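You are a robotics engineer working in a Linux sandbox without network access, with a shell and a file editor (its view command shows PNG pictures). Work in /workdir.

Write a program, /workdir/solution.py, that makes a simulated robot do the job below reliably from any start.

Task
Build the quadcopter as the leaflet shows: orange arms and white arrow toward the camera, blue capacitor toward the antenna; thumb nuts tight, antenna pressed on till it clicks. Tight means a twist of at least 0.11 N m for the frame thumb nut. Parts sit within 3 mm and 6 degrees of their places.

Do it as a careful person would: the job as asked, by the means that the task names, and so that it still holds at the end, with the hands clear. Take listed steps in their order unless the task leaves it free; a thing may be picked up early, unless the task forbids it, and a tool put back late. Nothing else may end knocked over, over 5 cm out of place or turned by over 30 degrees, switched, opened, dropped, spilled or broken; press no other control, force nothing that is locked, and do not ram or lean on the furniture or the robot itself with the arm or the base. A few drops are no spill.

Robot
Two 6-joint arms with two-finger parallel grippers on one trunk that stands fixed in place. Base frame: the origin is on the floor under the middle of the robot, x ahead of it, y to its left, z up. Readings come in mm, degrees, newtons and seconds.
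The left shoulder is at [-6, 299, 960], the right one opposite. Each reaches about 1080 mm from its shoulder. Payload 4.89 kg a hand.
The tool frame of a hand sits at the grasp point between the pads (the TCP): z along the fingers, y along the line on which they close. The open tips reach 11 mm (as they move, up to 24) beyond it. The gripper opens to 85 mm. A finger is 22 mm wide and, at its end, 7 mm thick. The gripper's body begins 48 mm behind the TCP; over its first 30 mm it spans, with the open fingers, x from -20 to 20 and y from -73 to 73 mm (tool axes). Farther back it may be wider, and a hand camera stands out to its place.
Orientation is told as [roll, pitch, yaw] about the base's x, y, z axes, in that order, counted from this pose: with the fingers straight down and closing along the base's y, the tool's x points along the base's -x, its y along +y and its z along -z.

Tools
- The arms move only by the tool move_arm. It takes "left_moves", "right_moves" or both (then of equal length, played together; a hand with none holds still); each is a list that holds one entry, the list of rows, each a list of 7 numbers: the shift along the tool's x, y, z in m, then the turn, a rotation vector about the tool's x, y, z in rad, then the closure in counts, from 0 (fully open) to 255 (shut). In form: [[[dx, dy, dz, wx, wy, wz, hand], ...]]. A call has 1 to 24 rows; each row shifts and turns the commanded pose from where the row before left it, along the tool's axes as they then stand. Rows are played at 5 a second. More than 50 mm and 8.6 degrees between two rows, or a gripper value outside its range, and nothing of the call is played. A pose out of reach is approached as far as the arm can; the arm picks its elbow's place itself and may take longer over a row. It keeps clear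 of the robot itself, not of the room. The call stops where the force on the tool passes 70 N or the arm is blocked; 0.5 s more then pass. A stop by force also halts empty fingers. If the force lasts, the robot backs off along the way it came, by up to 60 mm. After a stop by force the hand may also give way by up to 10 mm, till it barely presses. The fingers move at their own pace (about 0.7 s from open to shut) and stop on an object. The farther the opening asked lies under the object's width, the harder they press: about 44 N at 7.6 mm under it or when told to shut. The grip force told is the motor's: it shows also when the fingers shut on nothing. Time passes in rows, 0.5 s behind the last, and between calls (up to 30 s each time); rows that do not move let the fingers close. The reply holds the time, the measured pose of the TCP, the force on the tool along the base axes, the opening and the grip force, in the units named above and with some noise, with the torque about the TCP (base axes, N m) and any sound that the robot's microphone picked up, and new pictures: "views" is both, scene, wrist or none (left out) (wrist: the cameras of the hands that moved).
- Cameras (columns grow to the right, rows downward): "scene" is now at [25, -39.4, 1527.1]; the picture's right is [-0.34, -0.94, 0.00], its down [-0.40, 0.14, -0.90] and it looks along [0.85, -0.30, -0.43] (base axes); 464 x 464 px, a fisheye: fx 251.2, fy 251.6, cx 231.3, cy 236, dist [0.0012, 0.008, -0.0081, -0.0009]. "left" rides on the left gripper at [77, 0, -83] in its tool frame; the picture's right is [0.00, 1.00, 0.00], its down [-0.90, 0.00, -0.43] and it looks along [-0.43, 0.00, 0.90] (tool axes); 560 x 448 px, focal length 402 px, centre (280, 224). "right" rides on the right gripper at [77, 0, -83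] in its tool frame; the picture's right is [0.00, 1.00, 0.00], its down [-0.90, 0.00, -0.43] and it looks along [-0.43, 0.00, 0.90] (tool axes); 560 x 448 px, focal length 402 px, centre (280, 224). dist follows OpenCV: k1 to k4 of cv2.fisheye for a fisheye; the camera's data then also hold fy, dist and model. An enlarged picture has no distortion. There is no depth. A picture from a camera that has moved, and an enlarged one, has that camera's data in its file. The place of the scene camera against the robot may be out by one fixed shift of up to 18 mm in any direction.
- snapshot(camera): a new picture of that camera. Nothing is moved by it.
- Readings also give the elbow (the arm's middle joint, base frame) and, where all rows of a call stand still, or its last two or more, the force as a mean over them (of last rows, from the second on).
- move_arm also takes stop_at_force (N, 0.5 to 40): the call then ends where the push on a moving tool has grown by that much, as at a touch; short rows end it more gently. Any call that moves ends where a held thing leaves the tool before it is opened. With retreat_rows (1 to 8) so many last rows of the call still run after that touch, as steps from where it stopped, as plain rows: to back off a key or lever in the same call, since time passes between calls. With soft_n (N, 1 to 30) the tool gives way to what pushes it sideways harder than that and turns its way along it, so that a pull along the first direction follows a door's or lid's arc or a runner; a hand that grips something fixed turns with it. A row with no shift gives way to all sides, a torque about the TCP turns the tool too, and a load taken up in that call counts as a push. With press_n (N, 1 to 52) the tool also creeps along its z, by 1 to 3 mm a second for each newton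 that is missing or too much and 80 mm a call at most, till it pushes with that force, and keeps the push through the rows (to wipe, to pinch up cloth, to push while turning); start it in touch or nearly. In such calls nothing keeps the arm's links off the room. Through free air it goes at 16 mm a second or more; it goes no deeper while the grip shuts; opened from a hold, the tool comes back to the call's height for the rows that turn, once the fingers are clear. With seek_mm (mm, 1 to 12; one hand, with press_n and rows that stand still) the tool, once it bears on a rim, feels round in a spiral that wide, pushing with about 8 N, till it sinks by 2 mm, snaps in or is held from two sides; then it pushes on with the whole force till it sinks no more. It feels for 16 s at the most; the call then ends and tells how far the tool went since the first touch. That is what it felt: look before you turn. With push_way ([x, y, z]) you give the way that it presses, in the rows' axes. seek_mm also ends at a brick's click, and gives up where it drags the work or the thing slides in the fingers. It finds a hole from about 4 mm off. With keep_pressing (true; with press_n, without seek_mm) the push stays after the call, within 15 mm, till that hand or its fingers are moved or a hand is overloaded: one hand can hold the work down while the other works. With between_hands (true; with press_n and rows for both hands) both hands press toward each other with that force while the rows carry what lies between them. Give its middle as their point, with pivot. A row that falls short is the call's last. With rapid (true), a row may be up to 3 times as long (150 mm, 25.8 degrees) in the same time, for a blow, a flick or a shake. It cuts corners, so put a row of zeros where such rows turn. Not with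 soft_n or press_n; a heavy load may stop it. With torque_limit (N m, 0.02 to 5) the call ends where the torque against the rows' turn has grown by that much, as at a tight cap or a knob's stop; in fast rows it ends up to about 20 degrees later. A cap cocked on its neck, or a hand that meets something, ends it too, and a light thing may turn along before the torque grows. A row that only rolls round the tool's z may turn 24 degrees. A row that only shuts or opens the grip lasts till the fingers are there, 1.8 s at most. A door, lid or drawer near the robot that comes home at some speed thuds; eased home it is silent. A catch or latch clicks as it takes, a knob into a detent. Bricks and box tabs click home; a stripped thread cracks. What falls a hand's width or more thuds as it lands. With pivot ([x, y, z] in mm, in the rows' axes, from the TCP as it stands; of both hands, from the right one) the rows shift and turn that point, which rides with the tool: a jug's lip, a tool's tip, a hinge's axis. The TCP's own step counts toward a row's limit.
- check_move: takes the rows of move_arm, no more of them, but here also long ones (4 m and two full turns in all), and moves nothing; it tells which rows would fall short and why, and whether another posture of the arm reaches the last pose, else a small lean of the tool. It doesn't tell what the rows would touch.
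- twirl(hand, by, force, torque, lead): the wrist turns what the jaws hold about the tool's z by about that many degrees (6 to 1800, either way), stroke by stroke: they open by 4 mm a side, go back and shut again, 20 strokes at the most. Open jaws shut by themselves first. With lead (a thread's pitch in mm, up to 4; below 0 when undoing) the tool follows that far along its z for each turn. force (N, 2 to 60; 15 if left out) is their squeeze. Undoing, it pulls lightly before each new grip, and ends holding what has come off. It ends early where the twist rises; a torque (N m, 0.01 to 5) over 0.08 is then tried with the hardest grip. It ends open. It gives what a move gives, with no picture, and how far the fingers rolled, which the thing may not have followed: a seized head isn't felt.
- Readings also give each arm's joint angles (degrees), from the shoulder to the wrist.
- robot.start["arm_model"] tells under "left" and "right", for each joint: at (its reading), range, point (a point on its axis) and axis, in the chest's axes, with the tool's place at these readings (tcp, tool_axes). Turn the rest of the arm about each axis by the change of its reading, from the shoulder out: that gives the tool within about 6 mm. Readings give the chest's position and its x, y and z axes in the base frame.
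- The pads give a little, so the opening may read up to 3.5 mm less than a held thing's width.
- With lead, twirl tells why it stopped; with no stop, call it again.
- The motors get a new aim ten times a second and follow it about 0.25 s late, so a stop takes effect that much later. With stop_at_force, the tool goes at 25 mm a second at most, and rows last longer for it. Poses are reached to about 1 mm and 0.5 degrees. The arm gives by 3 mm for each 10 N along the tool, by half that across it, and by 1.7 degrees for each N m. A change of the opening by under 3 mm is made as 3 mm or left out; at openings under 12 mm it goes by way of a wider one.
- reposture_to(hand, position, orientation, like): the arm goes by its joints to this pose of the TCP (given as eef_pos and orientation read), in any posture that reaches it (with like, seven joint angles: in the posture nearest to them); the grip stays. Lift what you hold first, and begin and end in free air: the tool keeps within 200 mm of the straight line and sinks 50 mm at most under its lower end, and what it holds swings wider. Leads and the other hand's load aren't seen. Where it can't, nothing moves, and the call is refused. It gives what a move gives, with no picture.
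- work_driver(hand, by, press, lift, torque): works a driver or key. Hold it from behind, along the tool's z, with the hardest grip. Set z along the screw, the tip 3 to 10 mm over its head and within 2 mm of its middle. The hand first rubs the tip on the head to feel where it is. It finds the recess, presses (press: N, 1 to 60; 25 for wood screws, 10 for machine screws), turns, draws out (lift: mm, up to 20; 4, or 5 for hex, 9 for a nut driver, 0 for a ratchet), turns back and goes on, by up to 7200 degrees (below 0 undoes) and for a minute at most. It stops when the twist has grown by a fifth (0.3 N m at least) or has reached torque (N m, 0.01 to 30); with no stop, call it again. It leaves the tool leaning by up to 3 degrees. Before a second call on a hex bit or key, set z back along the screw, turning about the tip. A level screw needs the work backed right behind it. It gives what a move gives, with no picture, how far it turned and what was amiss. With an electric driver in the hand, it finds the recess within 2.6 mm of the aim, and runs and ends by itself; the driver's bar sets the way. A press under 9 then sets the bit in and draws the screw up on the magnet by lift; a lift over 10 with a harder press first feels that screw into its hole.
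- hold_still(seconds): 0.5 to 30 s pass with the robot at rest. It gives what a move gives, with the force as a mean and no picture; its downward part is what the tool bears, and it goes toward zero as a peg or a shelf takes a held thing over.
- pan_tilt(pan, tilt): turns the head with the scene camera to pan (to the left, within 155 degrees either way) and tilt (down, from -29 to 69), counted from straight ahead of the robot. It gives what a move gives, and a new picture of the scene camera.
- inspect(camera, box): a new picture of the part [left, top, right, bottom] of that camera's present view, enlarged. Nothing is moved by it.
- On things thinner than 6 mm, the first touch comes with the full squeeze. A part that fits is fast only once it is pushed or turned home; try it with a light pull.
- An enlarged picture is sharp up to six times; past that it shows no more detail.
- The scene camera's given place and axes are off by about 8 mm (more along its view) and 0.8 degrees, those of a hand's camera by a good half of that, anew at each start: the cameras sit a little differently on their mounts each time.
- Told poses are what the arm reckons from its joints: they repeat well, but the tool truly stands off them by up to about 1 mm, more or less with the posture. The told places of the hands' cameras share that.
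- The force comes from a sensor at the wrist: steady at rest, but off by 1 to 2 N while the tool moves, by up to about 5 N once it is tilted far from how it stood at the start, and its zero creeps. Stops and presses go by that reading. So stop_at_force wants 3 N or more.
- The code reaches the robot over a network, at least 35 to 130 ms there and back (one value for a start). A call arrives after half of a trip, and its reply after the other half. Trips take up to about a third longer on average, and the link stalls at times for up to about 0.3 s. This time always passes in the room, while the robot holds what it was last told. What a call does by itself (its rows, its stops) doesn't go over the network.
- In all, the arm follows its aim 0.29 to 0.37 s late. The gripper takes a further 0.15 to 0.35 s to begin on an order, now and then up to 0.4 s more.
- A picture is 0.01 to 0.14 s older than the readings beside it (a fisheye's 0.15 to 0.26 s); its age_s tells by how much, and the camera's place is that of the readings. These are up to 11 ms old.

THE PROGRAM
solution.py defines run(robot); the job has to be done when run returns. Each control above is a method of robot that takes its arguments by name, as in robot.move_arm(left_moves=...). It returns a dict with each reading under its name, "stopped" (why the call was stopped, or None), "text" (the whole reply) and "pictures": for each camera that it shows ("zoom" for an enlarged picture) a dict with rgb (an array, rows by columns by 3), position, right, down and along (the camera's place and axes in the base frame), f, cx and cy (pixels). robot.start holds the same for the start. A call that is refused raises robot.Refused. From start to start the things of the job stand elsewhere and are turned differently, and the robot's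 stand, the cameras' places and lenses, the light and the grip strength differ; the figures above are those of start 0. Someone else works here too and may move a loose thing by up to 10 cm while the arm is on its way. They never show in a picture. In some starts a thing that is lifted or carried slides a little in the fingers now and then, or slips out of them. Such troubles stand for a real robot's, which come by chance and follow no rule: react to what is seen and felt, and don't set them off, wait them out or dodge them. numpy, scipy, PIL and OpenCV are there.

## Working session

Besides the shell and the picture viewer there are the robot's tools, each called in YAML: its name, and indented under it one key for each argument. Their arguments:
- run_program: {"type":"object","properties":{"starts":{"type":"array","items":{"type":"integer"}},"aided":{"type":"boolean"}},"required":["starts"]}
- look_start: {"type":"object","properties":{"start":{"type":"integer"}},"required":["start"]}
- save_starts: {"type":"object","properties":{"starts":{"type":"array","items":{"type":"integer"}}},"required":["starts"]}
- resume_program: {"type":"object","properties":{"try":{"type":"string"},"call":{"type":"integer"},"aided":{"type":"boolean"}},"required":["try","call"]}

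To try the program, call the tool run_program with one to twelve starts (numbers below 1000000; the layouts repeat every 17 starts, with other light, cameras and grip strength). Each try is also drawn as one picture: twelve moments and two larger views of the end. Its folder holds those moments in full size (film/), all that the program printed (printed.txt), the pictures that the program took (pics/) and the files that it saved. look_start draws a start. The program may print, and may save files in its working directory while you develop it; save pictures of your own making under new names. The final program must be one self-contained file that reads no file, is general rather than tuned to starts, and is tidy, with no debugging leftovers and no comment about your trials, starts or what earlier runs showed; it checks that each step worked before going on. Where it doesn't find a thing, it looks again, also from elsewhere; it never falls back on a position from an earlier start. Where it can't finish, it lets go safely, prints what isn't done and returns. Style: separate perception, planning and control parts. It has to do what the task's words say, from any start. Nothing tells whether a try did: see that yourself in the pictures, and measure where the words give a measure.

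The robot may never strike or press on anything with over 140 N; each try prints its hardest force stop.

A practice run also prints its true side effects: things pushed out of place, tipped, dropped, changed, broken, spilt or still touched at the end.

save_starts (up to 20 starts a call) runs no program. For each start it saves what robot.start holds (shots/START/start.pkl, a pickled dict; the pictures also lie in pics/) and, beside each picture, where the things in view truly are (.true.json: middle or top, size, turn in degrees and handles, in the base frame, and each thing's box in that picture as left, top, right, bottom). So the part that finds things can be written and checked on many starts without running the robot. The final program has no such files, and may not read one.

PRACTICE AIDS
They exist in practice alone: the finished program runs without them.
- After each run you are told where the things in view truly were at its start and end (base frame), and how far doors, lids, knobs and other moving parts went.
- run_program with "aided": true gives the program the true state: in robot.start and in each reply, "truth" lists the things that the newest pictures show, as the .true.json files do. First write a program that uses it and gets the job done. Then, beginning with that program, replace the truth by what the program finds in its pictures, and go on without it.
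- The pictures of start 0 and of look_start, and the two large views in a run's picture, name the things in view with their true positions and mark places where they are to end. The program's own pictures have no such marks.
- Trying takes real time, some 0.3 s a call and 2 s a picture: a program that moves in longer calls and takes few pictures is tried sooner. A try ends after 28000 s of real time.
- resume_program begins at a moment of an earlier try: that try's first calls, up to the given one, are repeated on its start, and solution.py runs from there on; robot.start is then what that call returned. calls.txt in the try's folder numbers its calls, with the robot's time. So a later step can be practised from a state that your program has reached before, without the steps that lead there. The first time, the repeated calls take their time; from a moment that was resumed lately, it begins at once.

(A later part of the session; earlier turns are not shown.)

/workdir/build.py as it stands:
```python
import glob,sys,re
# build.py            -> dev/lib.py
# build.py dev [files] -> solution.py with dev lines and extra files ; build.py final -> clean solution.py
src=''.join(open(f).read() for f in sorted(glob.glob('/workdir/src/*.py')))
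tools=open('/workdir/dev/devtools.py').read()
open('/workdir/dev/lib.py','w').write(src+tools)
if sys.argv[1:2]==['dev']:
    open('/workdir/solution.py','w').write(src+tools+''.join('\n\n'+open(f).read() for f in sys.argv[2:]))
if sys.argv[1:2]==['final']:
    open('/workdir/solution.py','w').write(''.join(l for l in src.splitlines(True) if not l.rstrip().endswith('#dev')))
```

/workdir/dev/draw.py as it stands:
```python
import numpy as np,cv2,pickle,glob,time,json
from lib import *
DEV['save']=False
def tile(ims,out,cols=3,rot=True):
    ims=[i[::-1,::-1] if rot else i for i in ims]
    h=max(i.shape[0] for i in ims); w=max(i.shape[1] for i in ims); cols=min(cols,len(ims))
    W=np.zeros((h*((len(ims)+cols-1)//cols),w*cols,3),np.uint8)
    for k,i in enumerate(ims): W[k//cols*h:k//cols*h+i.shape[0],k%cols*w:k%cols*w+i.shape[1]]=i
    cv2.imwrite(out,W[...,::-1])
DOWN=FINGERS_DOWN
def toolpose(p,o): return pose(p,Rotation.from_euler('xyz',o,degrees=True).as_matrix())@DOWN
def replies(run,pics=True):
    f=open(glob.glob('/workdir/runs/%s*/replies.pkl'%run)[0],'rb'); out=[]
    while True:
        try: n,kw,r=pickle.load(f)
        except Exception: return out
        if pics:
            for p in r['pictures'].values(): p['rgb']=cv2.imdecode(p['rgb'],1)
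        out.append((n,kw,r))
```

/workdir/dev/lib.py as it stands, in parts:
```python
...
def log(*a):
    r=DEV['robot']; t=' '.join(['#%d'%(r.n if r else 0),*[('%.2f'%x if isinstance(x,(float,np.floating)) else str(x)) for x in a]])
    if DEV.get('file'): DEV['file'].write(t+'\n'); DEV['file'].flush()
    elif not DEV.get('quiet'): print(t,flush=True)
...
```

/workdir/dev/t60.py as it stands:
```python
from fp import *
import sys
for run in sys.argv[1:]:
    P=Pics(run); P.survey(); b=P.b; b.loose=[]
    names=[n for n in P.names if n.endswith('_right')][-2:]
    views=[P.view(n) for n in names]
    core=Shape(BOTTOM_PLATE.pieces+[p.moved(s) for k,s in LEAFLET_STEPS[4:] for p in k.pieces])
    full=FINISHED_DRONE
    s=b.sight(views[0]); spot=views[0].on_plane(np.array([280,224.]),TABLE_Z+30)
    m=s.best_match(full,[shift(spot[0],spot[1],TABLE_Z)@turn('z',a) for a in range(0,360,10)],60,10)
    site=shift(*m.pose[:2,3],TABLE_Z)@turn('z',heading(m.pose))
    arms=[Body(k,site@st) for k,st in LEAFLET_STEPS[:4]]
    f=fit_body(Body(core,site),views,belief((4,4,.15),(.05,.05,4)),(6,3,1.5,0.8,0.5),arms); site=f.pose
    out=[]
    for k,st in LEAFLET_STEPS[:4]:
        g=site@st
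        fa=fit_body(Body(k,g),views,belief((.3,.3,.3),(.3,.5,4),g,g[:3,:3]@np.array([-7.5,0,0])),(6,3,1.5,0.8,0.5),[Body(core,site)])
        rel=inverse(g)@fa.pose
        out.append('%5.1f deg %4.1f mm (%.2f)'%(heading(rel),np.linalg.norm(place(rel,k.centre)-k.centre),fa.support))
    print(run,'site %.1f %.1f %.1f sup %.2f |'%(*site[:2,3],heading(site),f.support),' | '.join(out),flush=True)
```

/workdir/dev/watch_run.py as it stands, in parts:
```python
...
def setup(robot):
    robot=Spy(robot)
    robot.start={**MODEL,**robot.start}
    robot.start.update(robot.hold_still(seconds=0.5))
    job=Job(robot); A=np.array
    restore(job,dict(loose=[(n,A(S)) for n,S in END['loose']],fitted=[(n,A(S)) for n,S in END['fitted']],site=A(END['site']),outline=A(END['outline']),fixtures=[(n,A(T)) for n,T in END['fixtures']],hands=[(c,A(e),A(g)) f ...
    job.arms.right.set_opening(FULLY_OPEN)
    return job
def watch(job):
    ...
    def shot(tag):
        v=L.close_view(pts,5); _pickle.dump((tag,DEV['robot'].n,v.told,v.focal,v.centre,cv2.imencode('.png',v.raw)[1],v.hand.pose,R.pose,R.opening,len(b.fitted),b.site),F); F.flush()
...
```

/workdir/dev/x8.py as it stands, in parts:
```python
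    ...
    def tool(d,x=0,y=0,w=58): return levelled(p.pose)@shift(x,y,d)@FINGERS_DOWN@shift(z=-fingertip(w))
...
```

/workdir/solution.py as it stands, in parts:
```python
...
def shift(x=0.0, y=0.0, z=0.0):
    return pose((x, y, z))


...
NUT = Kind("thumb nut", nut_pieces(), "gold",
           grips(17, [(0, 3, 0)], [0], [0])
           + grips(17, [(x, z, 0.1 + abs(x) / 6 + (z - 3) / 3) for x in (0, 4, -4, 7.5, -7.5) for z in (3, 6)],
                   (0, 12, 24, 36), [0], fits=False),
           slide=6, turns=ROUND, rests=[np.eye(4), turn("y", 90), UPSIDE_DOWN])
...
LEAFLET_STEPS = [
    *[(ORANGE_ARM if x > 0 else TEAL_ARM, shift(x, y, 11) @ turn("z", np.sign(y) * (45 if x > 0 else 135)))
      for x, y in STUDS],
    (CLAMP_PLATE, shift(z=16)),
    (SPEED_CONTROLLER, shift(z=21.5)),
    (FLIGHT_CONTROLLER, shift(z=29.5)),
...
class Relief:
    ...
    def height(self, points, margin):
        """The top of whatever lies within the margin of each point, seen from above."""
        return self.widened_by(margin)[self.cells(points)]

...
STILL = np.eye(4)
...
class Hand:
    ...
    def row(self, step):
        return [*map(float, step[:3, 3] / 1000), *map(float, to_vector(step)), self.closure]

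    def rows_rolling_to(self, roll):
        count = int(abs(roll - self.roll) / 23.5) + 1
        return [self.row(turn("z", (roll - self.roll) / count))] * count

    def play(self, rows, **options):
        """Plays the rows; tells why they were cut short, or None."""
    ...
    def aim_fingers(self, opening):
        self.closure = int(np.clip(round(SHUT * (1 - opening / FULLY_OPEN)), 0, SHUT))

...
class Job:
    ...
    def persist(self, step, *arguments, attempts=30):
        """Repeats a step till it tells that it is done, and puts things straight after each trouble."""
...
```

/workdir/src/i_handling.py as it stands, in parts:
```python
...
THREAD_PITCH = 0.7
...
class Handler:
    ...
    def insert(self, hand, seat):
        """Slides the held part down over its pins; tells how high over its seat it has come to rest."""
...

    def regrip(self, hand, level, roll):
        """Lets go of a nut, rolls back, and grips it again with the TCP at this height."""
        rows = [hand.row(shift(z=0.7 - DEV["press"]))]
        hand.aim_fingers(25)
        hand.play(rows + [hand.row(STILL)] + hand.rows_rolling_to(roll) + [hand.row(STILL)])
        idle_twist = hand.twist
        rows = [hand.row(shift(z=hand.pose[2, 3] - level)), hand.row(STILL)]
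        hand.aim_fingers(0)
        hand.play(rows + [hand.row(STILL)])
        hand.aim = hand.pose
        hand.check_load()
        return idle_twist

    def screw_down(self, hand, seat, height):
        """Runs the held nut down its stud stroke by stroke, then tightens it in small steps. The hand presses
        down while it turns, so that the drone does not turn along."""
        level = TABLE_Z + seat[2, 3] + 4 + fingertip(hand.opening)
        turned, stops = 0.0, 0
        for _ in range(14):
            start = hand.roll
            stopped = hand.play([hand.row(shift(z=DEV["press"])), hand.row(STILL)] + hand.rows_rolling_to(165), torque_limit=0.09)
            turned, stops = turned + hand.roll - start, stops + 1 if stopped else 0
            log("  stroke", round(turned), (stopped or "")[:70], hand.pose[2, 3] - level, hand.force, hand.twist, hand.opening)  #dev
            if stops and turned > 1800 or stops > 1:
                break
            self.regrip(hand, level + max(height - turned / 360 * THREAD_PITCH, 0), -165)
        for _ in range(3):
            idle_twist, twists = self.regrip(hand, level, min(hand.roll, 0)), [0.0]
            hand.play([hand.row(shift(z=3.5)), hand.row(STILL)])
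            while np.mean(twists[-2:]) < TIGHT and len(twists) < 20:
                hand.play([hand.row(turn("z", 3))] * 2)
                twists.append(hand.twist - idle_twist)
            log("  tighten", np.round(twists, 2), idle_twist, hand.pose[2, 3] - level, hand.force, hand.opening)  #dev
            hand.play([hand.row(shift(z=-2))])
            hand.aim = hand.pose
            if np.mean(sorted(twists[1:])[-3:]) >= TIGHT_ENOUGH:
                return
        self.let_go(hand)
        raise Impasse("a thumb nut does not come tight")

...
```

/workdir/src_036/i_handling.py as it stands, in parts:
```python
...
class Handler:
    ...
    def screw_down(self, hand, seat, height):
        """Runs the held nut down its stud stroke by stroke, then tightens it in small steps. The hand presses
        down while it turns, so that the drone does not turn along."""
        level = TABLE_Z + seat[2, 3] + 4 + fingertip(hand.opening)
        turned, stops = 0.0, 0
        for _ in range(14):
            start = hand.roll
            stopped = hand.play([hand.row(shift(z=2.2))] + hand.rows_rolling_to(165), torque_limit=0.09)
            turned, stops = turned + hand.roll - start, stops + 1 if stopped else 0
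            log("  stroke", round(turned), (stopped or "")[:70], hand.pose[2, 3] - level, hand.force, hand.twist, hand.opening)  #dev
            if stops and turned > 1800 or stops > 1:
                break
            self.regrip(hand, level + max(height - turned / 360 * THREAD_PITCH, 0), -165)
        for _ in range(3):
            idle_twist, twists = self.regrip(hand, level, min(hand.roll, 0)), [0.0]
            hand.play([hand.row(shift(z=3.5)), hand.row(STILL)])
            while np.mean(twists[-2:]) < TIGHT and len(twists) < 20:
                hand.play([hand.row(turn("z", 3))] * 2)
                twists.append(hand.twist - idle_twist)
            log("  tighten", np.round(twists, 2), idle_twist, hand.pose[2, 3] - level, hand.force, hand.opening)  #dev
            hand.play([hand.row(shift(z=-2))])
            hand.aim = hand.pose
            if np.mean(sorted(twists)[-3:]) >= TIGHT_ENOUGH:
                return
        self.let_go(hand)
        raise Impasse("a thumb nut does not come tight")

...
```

```bash
cd /workdir && cp dev/final_033.py solution.py; grep -n "SKEWS\|skew" runs/040_start310/log.txt | cut -c1-190;  python3 dev/t64.py 040_start310 | cut -c1-130
```

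```text
6:#44 skew orange motor arm [-0.00 -0.05 -0.13 | 0.03 0.17 -2.87] 0.87 0.68 (789.31 -300.70 740.17 y92.61 l0.07)
7:#44 skew orange motor arm [0.11 0.67 0.10 | 0.05 -0.21 3.72] 0.87 0.80 (789.31 -300.69 740.17 y92.61 l0.07)
8:#44 skew teal motor arm [-0.19 -0.86 -0.20 | -0.03 -0.53 -2.47] 0.87 0.71 (789.32 -300.70 740.17 y92.61 l0.07)
9:#44 skew teal motor arm [0.21 -0.50 0.14 | -0.08 -0.75 -2.85] 0.87 0.63 (789.31 -300.70 740.17 y92.61 l0.07)
10:#44 SKEWS [2.87 3.72 2.47 2.85]
  6   0.0   0.0  0.00 |  0.3  0.3  0.2  0.2 | begin
 15   0.1  -0.2  0.03 |  0.1  0.5  0.5  0.1 | 12 rows roll -39 w 46 z 786.0 F [-0.1  0.3  1. ] T 0.01 
 17   0.1  -0.2  0.03 |  0.1  0.4  0.5  0.1 | 1 rows roll -39 w 32 z 786.0 F [0.2 0.2 1.3] T 0.00 
 19   0.0  -0.1  0.02 |  0.1  0.4  0.3  0.1 | 4 rows roll -39 w 32 z 786.0 F [-0.1  0.1  0.7] T 0.00 
 21  -0.0  -0.1  0.00 |  0.2  1.6  0.4  0.1 | 3 rows roll -38 w 32 z 785.9 F [0.2 0.  1.5] T 0.01 
 23   0.0  -0.2  0.00 |  0.1  2.3  0.5  0.1 | 3 rows roll -38 w 32 z 785.8 F [ 0.1 -0.1  0.8] T 0.02 
 25  -0.0  -0.1  0.02 |  0.2  3.7  0.3  0.1 | 3 rows roll -38 w 32 z 785.8 F [0.5 0.  0.6] T -0.01 
 27  -0.2  -0.0  0.46 | -0.5  4.1 -0.2 -0.3 | 3 rows roll -38 w 32 z 787.0 F [ 0.2 -0.3  0.8] T 0.00 
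 29  -0.3   0.0  1.13 | -1.4  4.3 -0.9 -1.1 | 3 rows roll -38 w 32 z 786.0 F [ 0.5 -0.4  0.6] T 0.01 
 31  -0.3   0.1  1.70 | -2.0  4.3 -1.7 -1.8 | 3 rows roll -38 w 32 z 786.0 F [ 0.3 -0.4  0.8] T 0.00 
 33  -0.3   0.7  2.51 | -2.6  4.4 -2.5 -2.5 | 3 rows roll -38 w 32 z 786.1 F [ 0.5 -0.9  1.1] T 0.00 
 35  -0.3   0.7  2.51 | -2.5  3.9 -2.5 -2.5 | 1 rows roll -38 w 46 z 786.0 F [0.  0.3 1.1] T 0.01 
 37  -0.4   0.7  2.48 | -2.5  3.7 -2.5 -2.5 | 6 rows roll -38 w 46 z 830.1 F [-0.4  0.3  0.6] T -0.02 
 38  -0.3   0.6  2.47 | -2.5  3.8 -2.5 -2.4 | done
 40  -0.4   0.7  2.45 | -2.5  3.7 -2.4 -2.4 | 1 rows roll -38 w 85 z 830.1 F [-0.6  0.2  0.6] T -0.02 
```

```bash
cd /workdir && sed -e "s/print('%3d %5.1f.*/stud=place(site,(32,21,0))[:2]; st0=place(first,(32,21,0))[:2]; tip=place(rp,(0,0,10))[:2]; print('%3d rot %5.2f stud %5.2f %5.2f tcp %5.2f %5.2f lean %5.2f %5.2f| %s'%(n,heading(site)-heading(first),*(stud-st0),*(tip-st0),*np.degrees(rp[:2,2]),tag),flush=True); i+=1\n    if n>100 or tag=='fitted': break/" dev/t64.py > dev/t65.py && for r in 036 037 039; do echo $r; python3 dev/t65.py ${r}_start310 | awk 'NR<=17 || /2 rows|fitted/' | cut -c1-140; done
```

```text
036
  6 rot  0.00 stud  0.00  0.00 tcp -269.34 -250.71 lean  0.10  0.00| begin
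 22 rot  0.20 stud  0.35 -0.42 tcp -0.60  0.31 lean  0.10  0.00| 6 rows roll 1 w 18 z 828.5 F [-0.2 -0.2  1.5] T 0.03 
 24 rot  0.20 stud  0.33 -0.37 tcp -0.60  0.41 lean  0.10  0.00| 3 rows roll 1 w 18 z 825.5 F [-0.3  0.4  1.1] T 0.01 
 27 rot  0.17 stud  0.34 -0.45 tcp -0.20  0.83 lean  0.10  0.00| 4 rows roll 1 w 18 z 823.8 F [-0.2  0.1  1.1] T 0.02 
 29 rot  0.17 stud  0.35 -0.40 tcp -0.70  0.96 lean -0.50 -0.40| 4 rows roll 1 w 18 z 823.9 F [-0.3  0.3  1.1] T 0.00 
 31 rot  0.24 stud -0.20 -0.35 tcp -1.19  0.94 lean -0.40  0.10| 5 rows roll 1 w 18 z 820.1 F [-1.6 -0.1  1.4] T 0.01 
 33 rot  0.27 stud -0.31 -0.38 tcp -1.19  0.94 lean -0.40  0.10| 1 rows roll 1 w 18 z 820.1 F [-0.9 -0.2  3.8] T 0.00 
 35 rot  0.18 stud -0.18 -0.36 tcp -1.19  0.94 lean -0.40  0.10| 8 rows roll 1 w 18 z 820.1 F [-0.1  0.1  1.9] T 0.00 STOP
 37 rot -0.77 stud  0.71  0.37 tcp -1.34  1.35 lean -0.15  0.16| 8 rows roll 165 w 18 z 819.7 F [-4.6  1.6  6.3] T 0.01 
 39 rot -0.87 stud  0.93  0.29 tcp -0.92  0.31 lean -0.02 -0.10| 18 rows roll -165 w 25 z 819.1 F [-0.3  0.2  1.2] T 0.01 
 41 rot -0.63 stud  0.73 -0.30 tcp -0.92  0.93 lean  0.00  0.00| 3 rows roll -165 w 17 z 821.1 F [-1.   1.8  1. ] T 0.00 
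 43 rot -0.60 stud  0.79 -0.32 tcp -0.72  1.13 lean  0.00  0.00| 16 rows roll 165 w 17 z 820.5 F [-1.7  0.9  5.2] T 0.00 
 45 rot -0.65 stud  0.75 -0.33 tcp -0.86  0.86 lean -0.27  0.17| 18 rows roll -165 w 25 z 820.3 F [-0.6  0.4  1.1] T 0.00 
 47 rot -0.62 stud  0.72 -0.34 tcp -0.86  0.96 lean -0.27  0.17| 3 rows roll -165 w 18 z 820.4 F [-0.6  1.   1.1] T 0.00 
 49 rot -0.60 stud  0.79 -0.29 tcp -0.91  0.71 lean  0.03 -0.10| 16 rows roll 165 w 18 z 819.8 F [-2.4  0.4  4.8] T 0.02 
 51 rot -0.65 stud  0.81 -0.24 tcp -0.72  0.59 lean -0.05 -0.19| 18 rows roll -165 w 25 z 819.6 F [-0.3  0.   1.3] T 0.01 
 53 rot -0.60 stud  0.73 -0.36 tcp -0.82  0.69 lean -0.05 -0.19| 3 rows roll -165 w 18 z 819.6 F [-0.5  0.3  0.8] T 0.01 
 85 rot -0.69 stud  0.74 -0.31 tcp -0.59  1.00 lean -0.40 -0.13| 2 rows roll -151 w 17 z 817.9 F [-2.3 -0.1  9.4] T 0.00 
 87 rot -0.71 stud  0.81 -0.36 tcp -0.59  1.01 lean -0.42 -0.09| 2 rows roll -146 w 17 z 817.9 F [-2.8 -0.6  9.1] T 0.12 
 89 rot -0.69 stud  0.81 -0.40 tcp -0.59  1.02 lean -0.42 -0.04| 2 rows roll -140 w 17 z 817.9 F [-2.1 -0.4  8.9] T 0.11 
 91 rot -0.72 stud  0.92 -0.32 tcp -0.49  1.03 lean -0.42 -0.00| 2 rows roll -134 w 17 z 817.9 F [-2.5 -0.3  9.2] T 0.14 
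 93 rot -0.79 stud  0.99 -0.36 tcp -0.49  0.93 lean -0.42  0.04| 2 rows roll -128 w 17 z 817.9 F [-2.7 -0.5  8.9] T 0.18 
 95 rot -0.84 stud  0.99 -0.40 tcp -0.46  0.94 lean -0.28  0.06| 2 rows roll -122 w 17 z 817.9 F [-2.7 -0.5  9.1] T 0.18 
 97 rot -0.96 stud  1.08 -0.27 tcp -0.36  1.04 lean -0.27  0.09| 2 rows roll -116 w 17 z 817.9 F [-2.7 -0.6  8.9] T 0.25 
037
  6 rot  0.00 stud  0.00  0.00 tcp -269.69 -250.96 lean  0.20  0.20| begin
 22 rot  0.15 stud  0.02 -0.03 tcp -0.82  0.71 lean -0.20  0.10| 6 rows roll 1 w 18 z 828.2 F [-0.4  0.3  1.3] T 0.01 
 24 rot  0.11 stud -0.00  0.04 tcp -0.72  0.91 lean -0.20  0.10| 3 rows roll 1 w 18 z 825.1 F [-0.4  0.   1. ] T -0.01 
 27 rot  0.09 stud  0.03  0.00 tcp -0.75  0.73 lean -0.20  0.10| 4 rows roll 1 w 18 z 823.9 F [0.1 0.2 1.4] T -0.01 
 29 rot  0.24 stud -0.67 -0.05 tcp -1.15  0.63 lean -0.20  0.10| 5 rows roll 2 w 18 z 820.1 F [-1.7  0.   2.4] T 0.01 
 31 rot  0.23 stud -0.65 -0.06 tcp -1.15  0.73 lean -0.20  0.10| 1 rows roll 2 w 18 z 820.0 F [-0.8  0.   4.1] T 0.00 
 33 rot  0.24 stud -0.64 -0.03 tcp -1.15  0.73 lean -0.20  0.10| 8 rows roll 2 w 18 z 820.1 F [-0.1  0.3  2.6] T 0.00 STOP
 35 rot  0.20 stud -0.55 -0.24 tcp -1.17  0.71 lean -0.32 -0.03| 11 rows roll -165 w 25 z 820.1 F [-0.2  0.2  1. ] T 0.00 
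 37 rot  0.14 stud -0.57 -0.17 tcp -1.05  0.50 lean -0.20  0.46| 3 rows roll -165 w 18 z 820.2 F [-0.1 -0.3  0.9] T -0.01 
 39 rot -0.88 stud  0.12  0.44 tcp -1.21  1.11 lean  0.05  0.54| 16 rows roll 165 w 17 z 819.5 F [-0.2  3.2  3. ] T 0.02 
 41 rot -0.82 stud  0.14  0.34 tcp -1.17  0.63 lean -0.29  0.07| 18 rows roll -165 w 25 z 819.8 F [-0.3  0.   1.1] T -0.01 
 43 rot -0.51 stud -0.26 -0.36 tcp -1.27  0.63 lean -0.29  0.07| 3 rows roll -165 w 18 z 820.7 F [-0.8  0.5  2.1] T 0.00 
 45 rot -0.59 stud -0.16 -0.23 tcp -1.32  0.73 lean -0.03  0.10| 16 rows roll 165 w 18 z 820.1 F [-2.   0.5  5.5] T 0.01 
 47 rot -0.54 stud -0.03 -0.37 tcp -1.25  0.74 lean -0.17  0.15| 18 rows roll -165 w 25 z 819.8 F [-0.5  0.3  1.1] T 0.00 
 49 rot -0.54 stud -0.06 -0.28 tcp -1.25  0.74 lean -0.17  0.15| 3 rows roll -165 w 18 z 819.8 F [-0.4  0.2  1.4] T 0.01 
 51 rot -0.61 stud -0.13 -0.12 tcp -1.03  0.77 lean -0.08  0.29| 16 rows roll 165 w 18 z 818.9 F [-2.   0.1  5. ] T 0.01 
 53 rot -0.64 stud  0.05 -0.19 tcp -1.05  0.50 lean -0.20  0.46| 18 rows roll -165 w 25 z 818.8 F [-0.2  0.2  1.1] T 0.01 
 81 rot -0.69 stud -0.00 -0.08 tcp -0.64  0.55 lean -0.12  0.19| 2 rows roll -3 w 18 z 817.0 F [-2.8 -0.1  8.7] T 0.02 
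 83 rot -0.72 stud  0.03 -0.04 tcp -0.64  0.45 lean -0.10  0.20| 2 rows roll 3 w 18 z 817.0 F [-2.8 -0.3  9. ] T 0.09 
 85 rot -0.78 stud  0.07 -0.20 tcp -0.61  0.45 lean  0.03  0.20| 2 rows roll 8 w 18 z 817.0 F [-2.8 -0.3  8.6] T 0.13 
 87 rot -0.74 stud  0.15 -0.15 tcp -0.51  0.45 lean  0.05  0.19| 2 rows roll 15 w 18 z 817.0 F [-2.7 -0.4  8.5] T 0.17 
 89 rot -0.84 stud  0.23 -0.10 tcp -0.51  0.45 lean  0.07  0.19| 2 rows roll 20 w 18 z 817.0 F [-3.  -0.1  9.2] T 0.17 
 91 rot -0.82 stud  0.37 -0.18 tcp -0.49  0.44 lean  0.18  0.14| 2 rows roll 26 w 18 z 817.0 F [-3.  -0.1  8.5] T 0.20 
 93 rot -0.85 stud  0.42 -0.13 tcp -0.39  0.44 lean  0.19  0.12| 2 rows roll 32 w 18 z 817.0 F [-3.  -0.5  8.9] T 0.23 
 99 rot -0.98 stud  0.53 -0.05 tcp -0.77  0.37 lean -0.29  0.30| fitted
039
  6 rot  0.00 stud  0.00  0.00 tcp -269.48 -250.96 lean  0.20  0.10| begin
 22 rot  0.16 stud  0.02 -0.17 tcp -0.39  1.01 lean  0.40  0.10| 6 rows roll 1 w 18 z 828.8 F [-0.1  0.1  1.2] T 0.00 
 24 rot  0.18 stud  0.04 -0.12 tcp -0.49  0.81 lean  0.40  0.10| 3 rows roll 1 w 18 z 825.5 F [-0.5  0.5  1.1] T -0.01 
 27 rot  0.17 stud  0.01 -0.08 tcp -0.36  1.02 lean  0.40  0.10| 4 rows roll 1 w 18 z 825.4 F [-0.3  0.3  1.1] T 0.00 
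 29 rot  0.17 stud  0.02 -0.10 tcp -1.05  0.66 lean -0.10  0.30| 4 rows roll 1 w 18 z 824.4 F [-0.2  0.2  1.2] T 0.01 
 31 rot  1.05 stud -1.27 -0.83 tcp -1.05  0.56 lean -0.10  0.30| 5 rows roll 1 w 18 z 820.6 F [-1.7 -0.1  2. ] T 0.01 
 33 rot  1.10 stud -1.30 -0.88 tcp -1.15  0.56 lean -0.10  0.30| 1 rows roll 1 w 18 z 820.6 F [-0.8 -0.3  3.7] T 0.01 
 35 rot  1.10 stud -1.23 -0.97 tcp -1.05  0.56 lean -0.10  0.30| 8 rows roll 1 w 18 z 820.6 F [-0.3  0.   2. ] T 0.01 STOP
 37 rot  0.30 stud -0.36 -0.20 tcp -2.21  0.89 lean  0.12 -0.07| 9 rows roll 165 w 18 z 820.1 F [-7.5 -1.4 12.5] T 0.01 
 39 rot  0.28 stud -0.02 -0.28 tcp -0.89  0.35 lean  0.27  0.24| 18 rows roll -165 w 25 z 819.7 F [-0.5  0.2  1.1] T 0.00 
 41 rot  0.44 stud -0.17 -0.70 tcp -0.68  0.86 lean  0.29  0.34| 3 rows roll -165 w 17 z 820.9 F [-0.2  1.2  1. ] T -0.01 
 43 rot  0.39 stud -0.09 -0.48 tcp -0.70  1.11 lean  0.19  0.06| 17 rows roll 165 w 17 z 820.1 F [-2.6  0.2  8.3] T 0.03 
 45 rot  0.35 stud  0.02 -0.56 tcp -0.32  0.96 lean  0.07  0.29| 18 rows roll -165 w 25 z 820.2 F [-0.5  0.5  0.9] T -0.02 
 47 rot  0.42 stud  0.00 -0.63 tcp -1.22  1.06 lean  0.07  0.29| 3 rows roll -165 w 18 z 820.3 F [-1.1  0.2  1.2] T 0.00 
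 49 rot  0.36 stud -0.01 -0.41 tcp -1.23  0.89 lean  0.03 -0.10| 17 rows roll 165 w 18 z 819.6 F [-3.8  0.  11. ] T 0.03 
 51 rot  0.30 stud  0.15 -0.51 tcp -1.02  0.86 lean  0.07  0.29| 18 rows roll -165 w 25 z 819.4 F [-0.4  0.1  1.1] T -0.01 
 53 rot  0.39 stud  0.13 -0.59 tcp -0.92  0.87 lean  0.10  0.39| 3 rows roll -165 w 18 z 819.5 F [-0.1  0.5  1. ] T -0.01 
 85 rot -0.00 stud -0.14  0.14 tcp -0.90  1.05 lean  0.18  0.24| 2 rows roll -141 w 17 z 817.7 F [-2.3  0.   7.1] T 0.01 
 87 rot  0.04 stud -0.16  0.19 tcp -0.90  1.04 lean  0.20  0.22| 2 rows roll -136 w 17 z 817.7 F [-2.9  0.   9.4] T 0.16 
 89 rot -0.04 stud -0.19  0.18 tcp -0.99  1.04 lean  0.23  0.20| 2 rows roll -130 w 17 z 817.7 F [-2.3 -0.1  8.9] T 0.16 
 91 rot -0.08 stud -0.13  0.20 tcp -0.99  1.03 lean  0.25  0.17| 2 rows roll -124 w 17 z 817.7 F [-2.2 -0.2  9.5] T 0.20 
 97 rot -0.20 stud  0.00  0.09 tcp -0.59  1.03 lean  0.25  0.17| fitted
```

```bash
cd /workdir && cp src_034/*.py src/ && python3 - <<'E'
import sys
sys.path.insert(0,'/workdir/dev'); from sub import *
sub('i_handling.py','''    def regrip(self, hand, level, roll):
        """Lets go of a nut, rolls back, and grips it again with the TCP at this height."""
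        rows = [hand.row(shift(z=-1.5))]
        hand.aim_fingers(25)
        hand.play(rows + [hand.row(STILL)] + hand.rows_rolling_to(roll) + [hand.row(STILL)])
''','''    def regrip(self, hand, level, roll, ease=1.5):
        """Eases the push on a nut, lets go, rolls back, and grips it again with the TCP on its axis at this height."""
        rows = [hand.row(shift(z=-ease))]
        hand.aim_fingers(25)
        rows += [hand.row(STILL), hand.row(shift(*hand.load.in_hand[:2, 3]))]
        log("  centring", hand.load.in_hand[:2, 3]) if not ease else None  #dev
        hand.load.in_hand[:2, 3] = 0
        hand.play(rows + hand.rows_rolling_to(roll) + [hand.row(STILL)])
''')
sub('i_handling.py','''        """Runs the held nut down its stud stroke by stroke, then tightens it in small steps. The hand presses
        down while it turns, so that the drone does not turn along."""''','''        """Runs the held nut down its stud stroke by stroke, then tightens it in small steps. The hand turns about
        the stud and presses down meanwhile: if the frame moved along, the loose motor arms would swing."""''')
sub('i_handling.py','''        for _ in range(14):
            start = hand.roll
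''','''        for stroke in range(14):
            self.regrip(hand, level + max(height - turned / 360 * THREAD_PITCH, 0), -165, 1.5 * bool(stroke))
            start = hand.roll
''')
sub('i_handling.py','''                break
            self.regrip(hand, level + max(height - turned / 360 * THREAD_PITCH, 0), -165)
''','''                break
''')
sub('i_handling.py','np.mean(sorted(twists)[-3:])','np.mean(sorted(twists[1:])[-3:])')
E
cat > dev/w1.py <<'E'
def run(robot):
    job=setup(robot); shot=watch(job); b=job.bench
    for g in NUT.grips:
        if g.fits: g.tool=g.tool@shift(1.6)
    kind,seat=LEAFLET_STEPS[13]
    job.persist(job.advance,kind,seat); shot('fitted')
E
python3 build.py dev dev/mid_310.py dev/watch_run.py dev/w1.py && python3 -m py_compile solution.py && echo ok
```

```text
ok
```

resume_program:
  try: "034_start310"
  call: 516

```text
start 310: the program ran to its end; ended at 1209 s after 111 calls; force stops 0; side effects: none; picture: runs/041_start310/film.png
truly, at the start (base frame, mm): bottom plate middle [853.0, -244.0, 767.0], turned 109.0 degrees; orange motor arm middle [743.0, -3.0, 769.0], turned -90.0 degrees; standoff middle [758.0, -485.0, 758.0], turned -61.0 degrees; orange motor arm middle [843.0, -3.0, 769.0], turned -90.0 degrees; teal motor arm middle [793.0, -3.0, 769.0], turned -90.0 degrees; standoff middle [728.0, -655.0, 758.0], turned 111.0 degrees; teal motor arm middle [893.0, -3.0, 769.0], turned -90.0 degrees; standoff middle [692.0, -534.0, 754.0], turned -69.0 degrees; clamp plate middle [838.0, -718.0, 767.0], turned 43.0 degrees; speed controller board middle [838.0, -490.0, 749.0], turned -89.0 degrees; flight controller board middle [896.0, -495.0, 748.0], turned -89.0 degrees; nose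 camera middle [991.0, 106.0, 753.0], turned -109.0 degrees; top plate middle [822.0, -691.0, 755.0], turned 1.0 degrees; frame thumb nut middle [719.0, -474.0, 750.0], turned 112.0 degrees; frame thumb nut middle [745.0, -526.0, 750.0], turned -89.0 degrees; frame thumb nut middle [687.0, -676.0, 746.0], turned -26.0 degrees
truly, at the end (base frame, mm): bottom plate middle [790.0, -308.0, 767.0], turned 89.0 degrees; orange motor arm middle [735.0, -233.0, 765.0], turned 134.0 degrees; orange motor arm middle [845.0, -233.0, 765.0], turned 46.0 degrees; standoff middle [768.0, -332.0, 772.0], turned 21.0 degrees; teal motor arm middle [846.0, -368.0, 765.0], turned -44.0 degrees; standoff middle [769.0, -269.0, 772.0], turned 56.0 degrees; teal motor arm middle [733.0, -367.0, 765.0], turned -136.0 degrees; standoff middle [811.0, -269.0, 772.0], turned 32.0 degrees; clamp plate middle [790.0, -300.0, 768.0], turned -91.0 degrees; speed controller board middle [790.0, -309.0, 766.0], turned 89.0 degrees; flight controller board middle [790.0, -300.0, 773.0], turned 89.0 degrees; nose camera middle [791.0, -235.0, 764.0], turned 89.0 degrees; top plate middle [790.0, -301.0, 788.0], turned -91.0 degrees; frame thumb nut middle [724.0, -470.0, 750.0], turned 111.0 degrees; frame thumb nut middle [769.0, -268.0, 795.0], turned -113.0 degrees; frame thumb nut middle [744.0, -568.0, 750.0], turned -174.0 degrees
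```

```bash
cd /workdir && cp dev/final_033.py solution.py; grep -n "centring\|tighten\|insert\|held" runs/041_start310/log.txt | cut -c1-190;  python3 dev/t65.py 041_start310 | awk 'NR<=17 || /2 rows|fitted/' | cut -c1-140; python3 dev/t64.py 041_start310 | tail -1
```

```text
15:#17  held [0.00 -0.01 0.16 | 0.08 0.02 0.00] 1.00 54.21
17:#19  held [-0.16 -0.04 -0.06 | 0.10 0.00 -0.01] 1.00 50.24
20:#33  insert thumb nut 0 True at 3.58 [-0.41 0.29 3.57 | -0.23 -0.04 0.04] [-0.2 -0.6  1.9]
21:#33   centring [-1.60587815 -0.24815345]
29:#105   tighten [ 0.    0.11  0.11  0.11  0.12  0.15  0.1   0.04 -0.06  0.18  0.17  0.19
  6 rot  0.00 stud  0.00  0.00 tcp -269.54 -250.81 lean  0.30  0.10| begin
 22 rot  0.18 stud -0.03 -0.06 tcp -2.57  0.49 lean  0.20 -0.10| 6 rows roll 1 w 18 z 830.1 F [-0.3  0.   1.2] T 0.01 
 24 rot  0.13 stud -0.01 -0.03 tcp -2.64  0.52 lean -0.20  0.10| 3 rows roll 1 w 18 z 827.0 F [-0.3  0.4  1.2] T 0.00 
 27 rot  0.20 stud -0.03 -0.05 tcp -2.75  0.37 lean  0.20 -0.10| 4 rows roll 1 w 18 z 824.9 F [-0.3  0.4  1.1] T 0.00 
 29 rot  0.53 stud -0.63 -0.38 tcp -2.99  1.15 lean  0.00 -0.20| 5 rows roll 1 w 18 z 821.5 F [-1.9 -2.1  3.8] T 0.00 
 31 rot  0.53 stud -0.59 -0.23 tcp -2.99  1.25 lean  0.00 -0.20| 1 rows roll 1 w 18 z 821.4 F [-1.1 -2.2  3.7] T 0.00 
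 33 rot  0.39 stud -0.70 -0.14 tcp -3.17  1.14 lean  0.10 -0.30| 8 rows roll 1 w 18 z 821.2 F [-0.2 -0.6  1.9] T 0.01 STOP
 35 rot  0.36 stud -0.72 -0.05 tcp -1.51  1.36 lean -0.14 -0.17| 12 rows roll -165 w 25 z 821.0 F [-0.1  0.3  1. ] T -0.01 
 37 rot -0.10 stud -0.49  0.47 tcp -1.52  1.24 lean -0.17 -0.27| 3 rows roll -165 w 18 z 821.1 F [-0.5 -0.1  1. ] T 0.00 
 39 rot -0.66 stud  0.15  1.02 tcp -1.72  1.88 lean -0.19 -0.06| 16 rows roll 165 w 17 z 820.3 F [-0.1  3.2  3.4] T 0.02 
 41 rot -0.45 stud -0.12  0.75 tcp -0.98  0.95 lean  0.05 -0.22| 19 rows roll -165 w 25 z 820.3 F [-0.5  0.   1. ] T 0.02 
 43 rot -0.30 stud -0.21  0.47 tcp -0.98  1.05 lean  0.05 -0.22| 3 rows roll -165 w 18 z 820.4 F [-0.5  0.7  1.1] T 0.00 
 45 rot -0.34 stud -0.11  0.45 tcp -0.90  1.58 lean -0.10 -0.03| 16 rows roll 165 w 18 z 819.6 F [1.3 2.2 3.2] T 0.02 
 47 rot -0.10 stud -0.55  0.35 tcp -1.08  0.85 lean  0.05 -0.22| 19 rows roll -165 w 25 z 819.6 F [-0.4  0.3  0.9] T -0.01 
 49 rot -0.17 stud -0.58  0.32 tcp -1.08  0.85 lean  0.05 -0.22| 3 rows roll -165 w 18 z 819.6 F [-0.5  0.2  0.9] T 0.00 
 51 rot -0.28 stud -0.12  0.29 tcp -0.90  1.48 lean -0.10 -0.03| 16 rows roll 165 w 18 z 818.9 F [1.6 2.5 3. ] T 0.03 
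 53 rot -0.27 stud -0.20  0.34 tcp -1.40  1.45 lean -0.05 -0.19| 19 rows roll -165 w 25 z 819.2 F [0.  0.  0.9] T 0.02 
 81 rot -0.96 stud  0.51  1.04 tcp -1.70  1.77 lean -0.10 -0.10| 2 rows roll -0 w 18 z 817.1 F [-1.8 -0.2  6.9] T 0.01 
 83 rot -1.00 stud  0.60  1.14 tcp -1.71  1.75 lean -0.11 -0.19| 2 rows roll 5 w 18 z 817.0 F [-2.  -0.2  7.3] T 0.11 
 85 rot -1.05 stud  0.62  1.15 tcp -1.61  1.86 lean -0.13 -0.18| 2 rows roll 11 w 18 z 817.0 F [-1.8 -0.4  7.5] T 0.11 
 87 rot -1.03 stud  0.65  1.06 tcp -1.60  1.95 lean -0.05 -0.19| 2 rows roll 17 w 18 z 817.0 F [-2.  -0.2  7.3] T 0.11 
 89 rot -1.03 stud  0.70  1.14 tcp -1.50  1.96 lean -0.07 -0.19| 2 rows roll 23 w 18 z 817.0 F [-2.1 -0.7  7.3] T 0.12 
 91 rot -1.03 stud  0.72  1.12 tcp -1.49  2.05 lean -0.00 -0.22| 2 rows roll 29 w 18 z 817.0 F [-1.8 -0.3  7. ] T 0.15 
 93 rot -0.99 stud  0.77  1.11 tcp -1.21  1.96 lean -0.11 -0.17| 2 rows roll 35 w 18 z 816.8 F [ 1.  -0.9  6.7] T 0.10 
 95 rot -1.03 stud  0.72  1.11 tcp -1.24  2.08 lean -0.28 -0.03| 2 rows roll 41 w 18 z 816.6 F [-1.   0.1  7. ] T 0.04 
 97 rot -1.20 stud  0.78  1.29 tcp -1.29  2.39 lean  0.00  0.00| 2 rows roll 48 w 18 z 816.5 F [ 0.5 -0.7  6.5] T -0.06 
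 99 rot -1.13 stud  0.74  1.22 tcp -1.10  2.20 lean -0.06  0.08| 2 rows roll 53 w 17 z 816.4 F [ 1.  -1.3  6.3] T 0.18 
101 rot -1.16 stud  0.75  1.34 tcp -1.25  2.29 lean  0.22  0.02| 2 rows roll 59 w 17 z 816.3 F [ 1.1 -0.9  6.4] T 0.17 
111  -0.4   0.5 -1.18 |  0.3  2.2  1.5  0.6 | fitted
```

```bash
cd /workdir && python3 build.py >/dev/null; sed -i 's/^import sys$/import sys,lib\nlib.DEV["quiet"]=True/' dev/t60.py; python3 dev/t60.py 033_start306 033_start307 033_start308 033_start309 034_start310 034_start311 034_start312 034_start313 2>&1 | grep site; grep -n "def building_sites" -A26 src/f_planning.py
```

```text
Still running in the background as job /tmp/bash_jobs.1000/1de04840a146 (pid 5164).
```

```bash
cat /tmp/bash_jobs.1000/1de04840a146/stdout
```

```text
033_start306 site 842.7 -300.6 88.9 sup 0.89 |   0.6 deg  0.8 mm (0.81) |   1.8 deg  1.8 mm (0.82) |   0.7 deg  0.8 mm (0.77) |   0.2 deg  0.3 mm (0.78)
033_start307 site 893.1 -290.7 88.9 sup 0.88 |   0.6 deg  0.9 mm (0.79) |   1.0 deg  1.0 mm (0.77) |   0.1 deg  0.5 mm (0.78) |   0.3 deg  0.3 mm (0.69)
033_start308 site 787.8 -252.0 90.5 sup 0.89 |  -2.0 deg  1.8 mm (0.82) |   1.0 deg  1.0 mm (0.78) |  -1.2 deg  1.6 mm (0.80) |  -0.8 deg  1.3 mm (0.67)
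033_start309 site 788.8 -189.1 89.8 sup 0.90 |  -0.9 deg  1.1 mm (0.83) |  -0.3 deg  0.4 mm (0.81) |  -0.8 deg  1.1 mm (0.76) |   0.2 deg  0.3 mm (0.68)
034_start310 site 791.3 -302.8 88.0 sup 0.83 |   1.0 deg  1.5 mm (0.72) |   2.7 deg  2.8 mm (0.81) |   1.0 deg  0.9 mm (0.71) |   0.4 deg  0.7 mm (0.64)
034_start311 site 792.6 -287.5 -90.3 sup 0.91 |  -1.0 deg  1.4 mm (0.71) |   0.7 deg  0.7 mm (0.73) |   0.9 deg  1.3 mm (0.69) |   0.8 deg  0.9 mm (0.77)
034_start312 site 790.3 -188.8 87.9 sup 0.90 |   1.2 deg  1.4 mm (0.77) |   1.0 deg  1.1 mm (0.85) |   1.1 deg  1.2 mm (0.78) |   1.7 deg  1.6 mm (0.71)
034_start313 site 741.7 -188.3 -91.8 sup 0.89 |   0.9 deg  0.8 mm (0.74) |   1.8 deg  1.6 mm (0.70) |   1.4 deg  1.9 mm (0.69) |   1.6 deg  2.0 mm (0.84)
348:def building_sites(bench, plate, kinematics):
349-    """Poses for the bottom plate at which the whole drone has room and is in easy reach, the best first."""
350-    outline = thinned(FINISHED_DRONE.rough_skin * (1, 1, 0), 12.0)
351-    seats = np.array([seat[:3, 3] for _, seat in LEAFLET_STEPS])
352-    grid = np.mgrid[600:1000:10, -450:0:10].reshape(2, -1).T
353-    poses = np.array([plate.pose] + [shift(x, y, TABLE_Z) @ spin for x, y in grid for spin in ROUND])
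354-    reach = np.linalg.norm(place_all(poses, seats)[..., :2] - kinematics.base[:2], axis=2).max(1)
355-    fixed, loose = Relief(bench.fixtures), Relief([part for part in bench.loose if part is not plate])
356-    room, blocked = np.zeros((2, len(poses)))
357-    for batch in np.array_split(np.arange(len(poses)), 20):
358-        points = place_all(poses[batch], outline)
359-        room[batch] = np.minimum(fixed.room(points, TABLE_Z + 1), inset(bench.outline, points)).min(1)
360-        blocked[batch] = loose.room(points, TABLE_Z + 1).min(1)
361-    costs = np.maximum(reach - 740, 0) / 40 + np.maximum(30 - room, 0) / 6 + np.clip(25 - blocked, 0, 20) / 6
362-    costs += np.abs((heading(poses) - heading(plate.pose) + 180) % 360 - 180) / 180
363-    costs[0] += -1.0 if lean(plate.pose) < 2.5 else np.inf
364-    return [poses[k] for k in np.argsort(costs) if room[k] > 6]
365-
366-
367-def rises(relief, tools, points, lowest=TABLE_Z):
368-    """How far each tool pose has to be raised for these points of the tool to be well clear of everything."""
369-    world = place_all(np.asarray(tools), points)
370-    return np.maximum((np.maximum(relief.height(world, 20) + 14, lowest) - world[..., 2]).max(1), 0)
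371-
372-
373-def crossing(kinematics, relief, start, goal, points, lowest):
374-    """Waypoints that take these points of the tool straight up, across and straight down, with a rest at each
```

```bash
cd /workdir && python3 build.py final && cp solution.py dev/final_042.py && rm -rf src_042 && cp -r src src_042 && diff solution.py dev/final_033.py; python3 -m pyflakes solution.py 2>&1 | head; awk 'length>120' solution.py | head -3
```

```text
2575,2577c2575,2577
<     def regrip(self, hand, level, roll, ease=1.5):
<         """Eases the push on a nut, lets go, rolls back, and grips it again with the TCP on its axis at this height."""
<         rows = [hand.row(shift(z=-ease))]
---
>     def regrip(self, hand, level, roll):
>         """Lets go of a nut, rolls back, and grips it again with the TCP at this height."""
>         rows = [hand.row(shift(z=-1.5))]
2579,2581c2579
<         rows += [hand.row(STILL), hand.row(shift(*hand.load.in_hand[:2, 3]))]
<         hand.load.in_hand[:2, 3] = 0
<         hand.play(rows + hand.rows_rolling_to(roll) + [hand.row(STILL)])
---
>         hand.play(rows + [hand.row(STILL)] + hand.rows_rolling_to(roll) + [hand.row(STILL)])
2591,2592c2589,2590
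<         """Runs the held nut down its stud stroke by stroke, then tightens it in small steps. The hand turns about
<         the stud and presses down meanwhile: if the frame moved along, the loose motor arms would swing."""
---
>         """Runs the held nut down its stud stroke by stroke, then tightens it in small steps. The hand presses
>         down while it turns, so that the drone does not turn along."""
2595,2596c2593
<         for stroke in range(14):
<             self.regrip(hand, level + max(height - turned / 360 * THREAD_PITCH, 0), -165, 1.5 * bool(stroke))
---
>         for _ in range(14):
2601a2599
>             self.regrip(hand, level + max(height - turned / 360 * THREAD_PITCH, 0), -165)
2610c2608
<             if np.mean(sorted(twists[1:])[-3:]) >= TIGHT_ENOUGH:
---
>             if np.mean(sorted(twists)[-3:]) >= TIGHT_ENOUGH:
python3.13: No module named pyflakes
```

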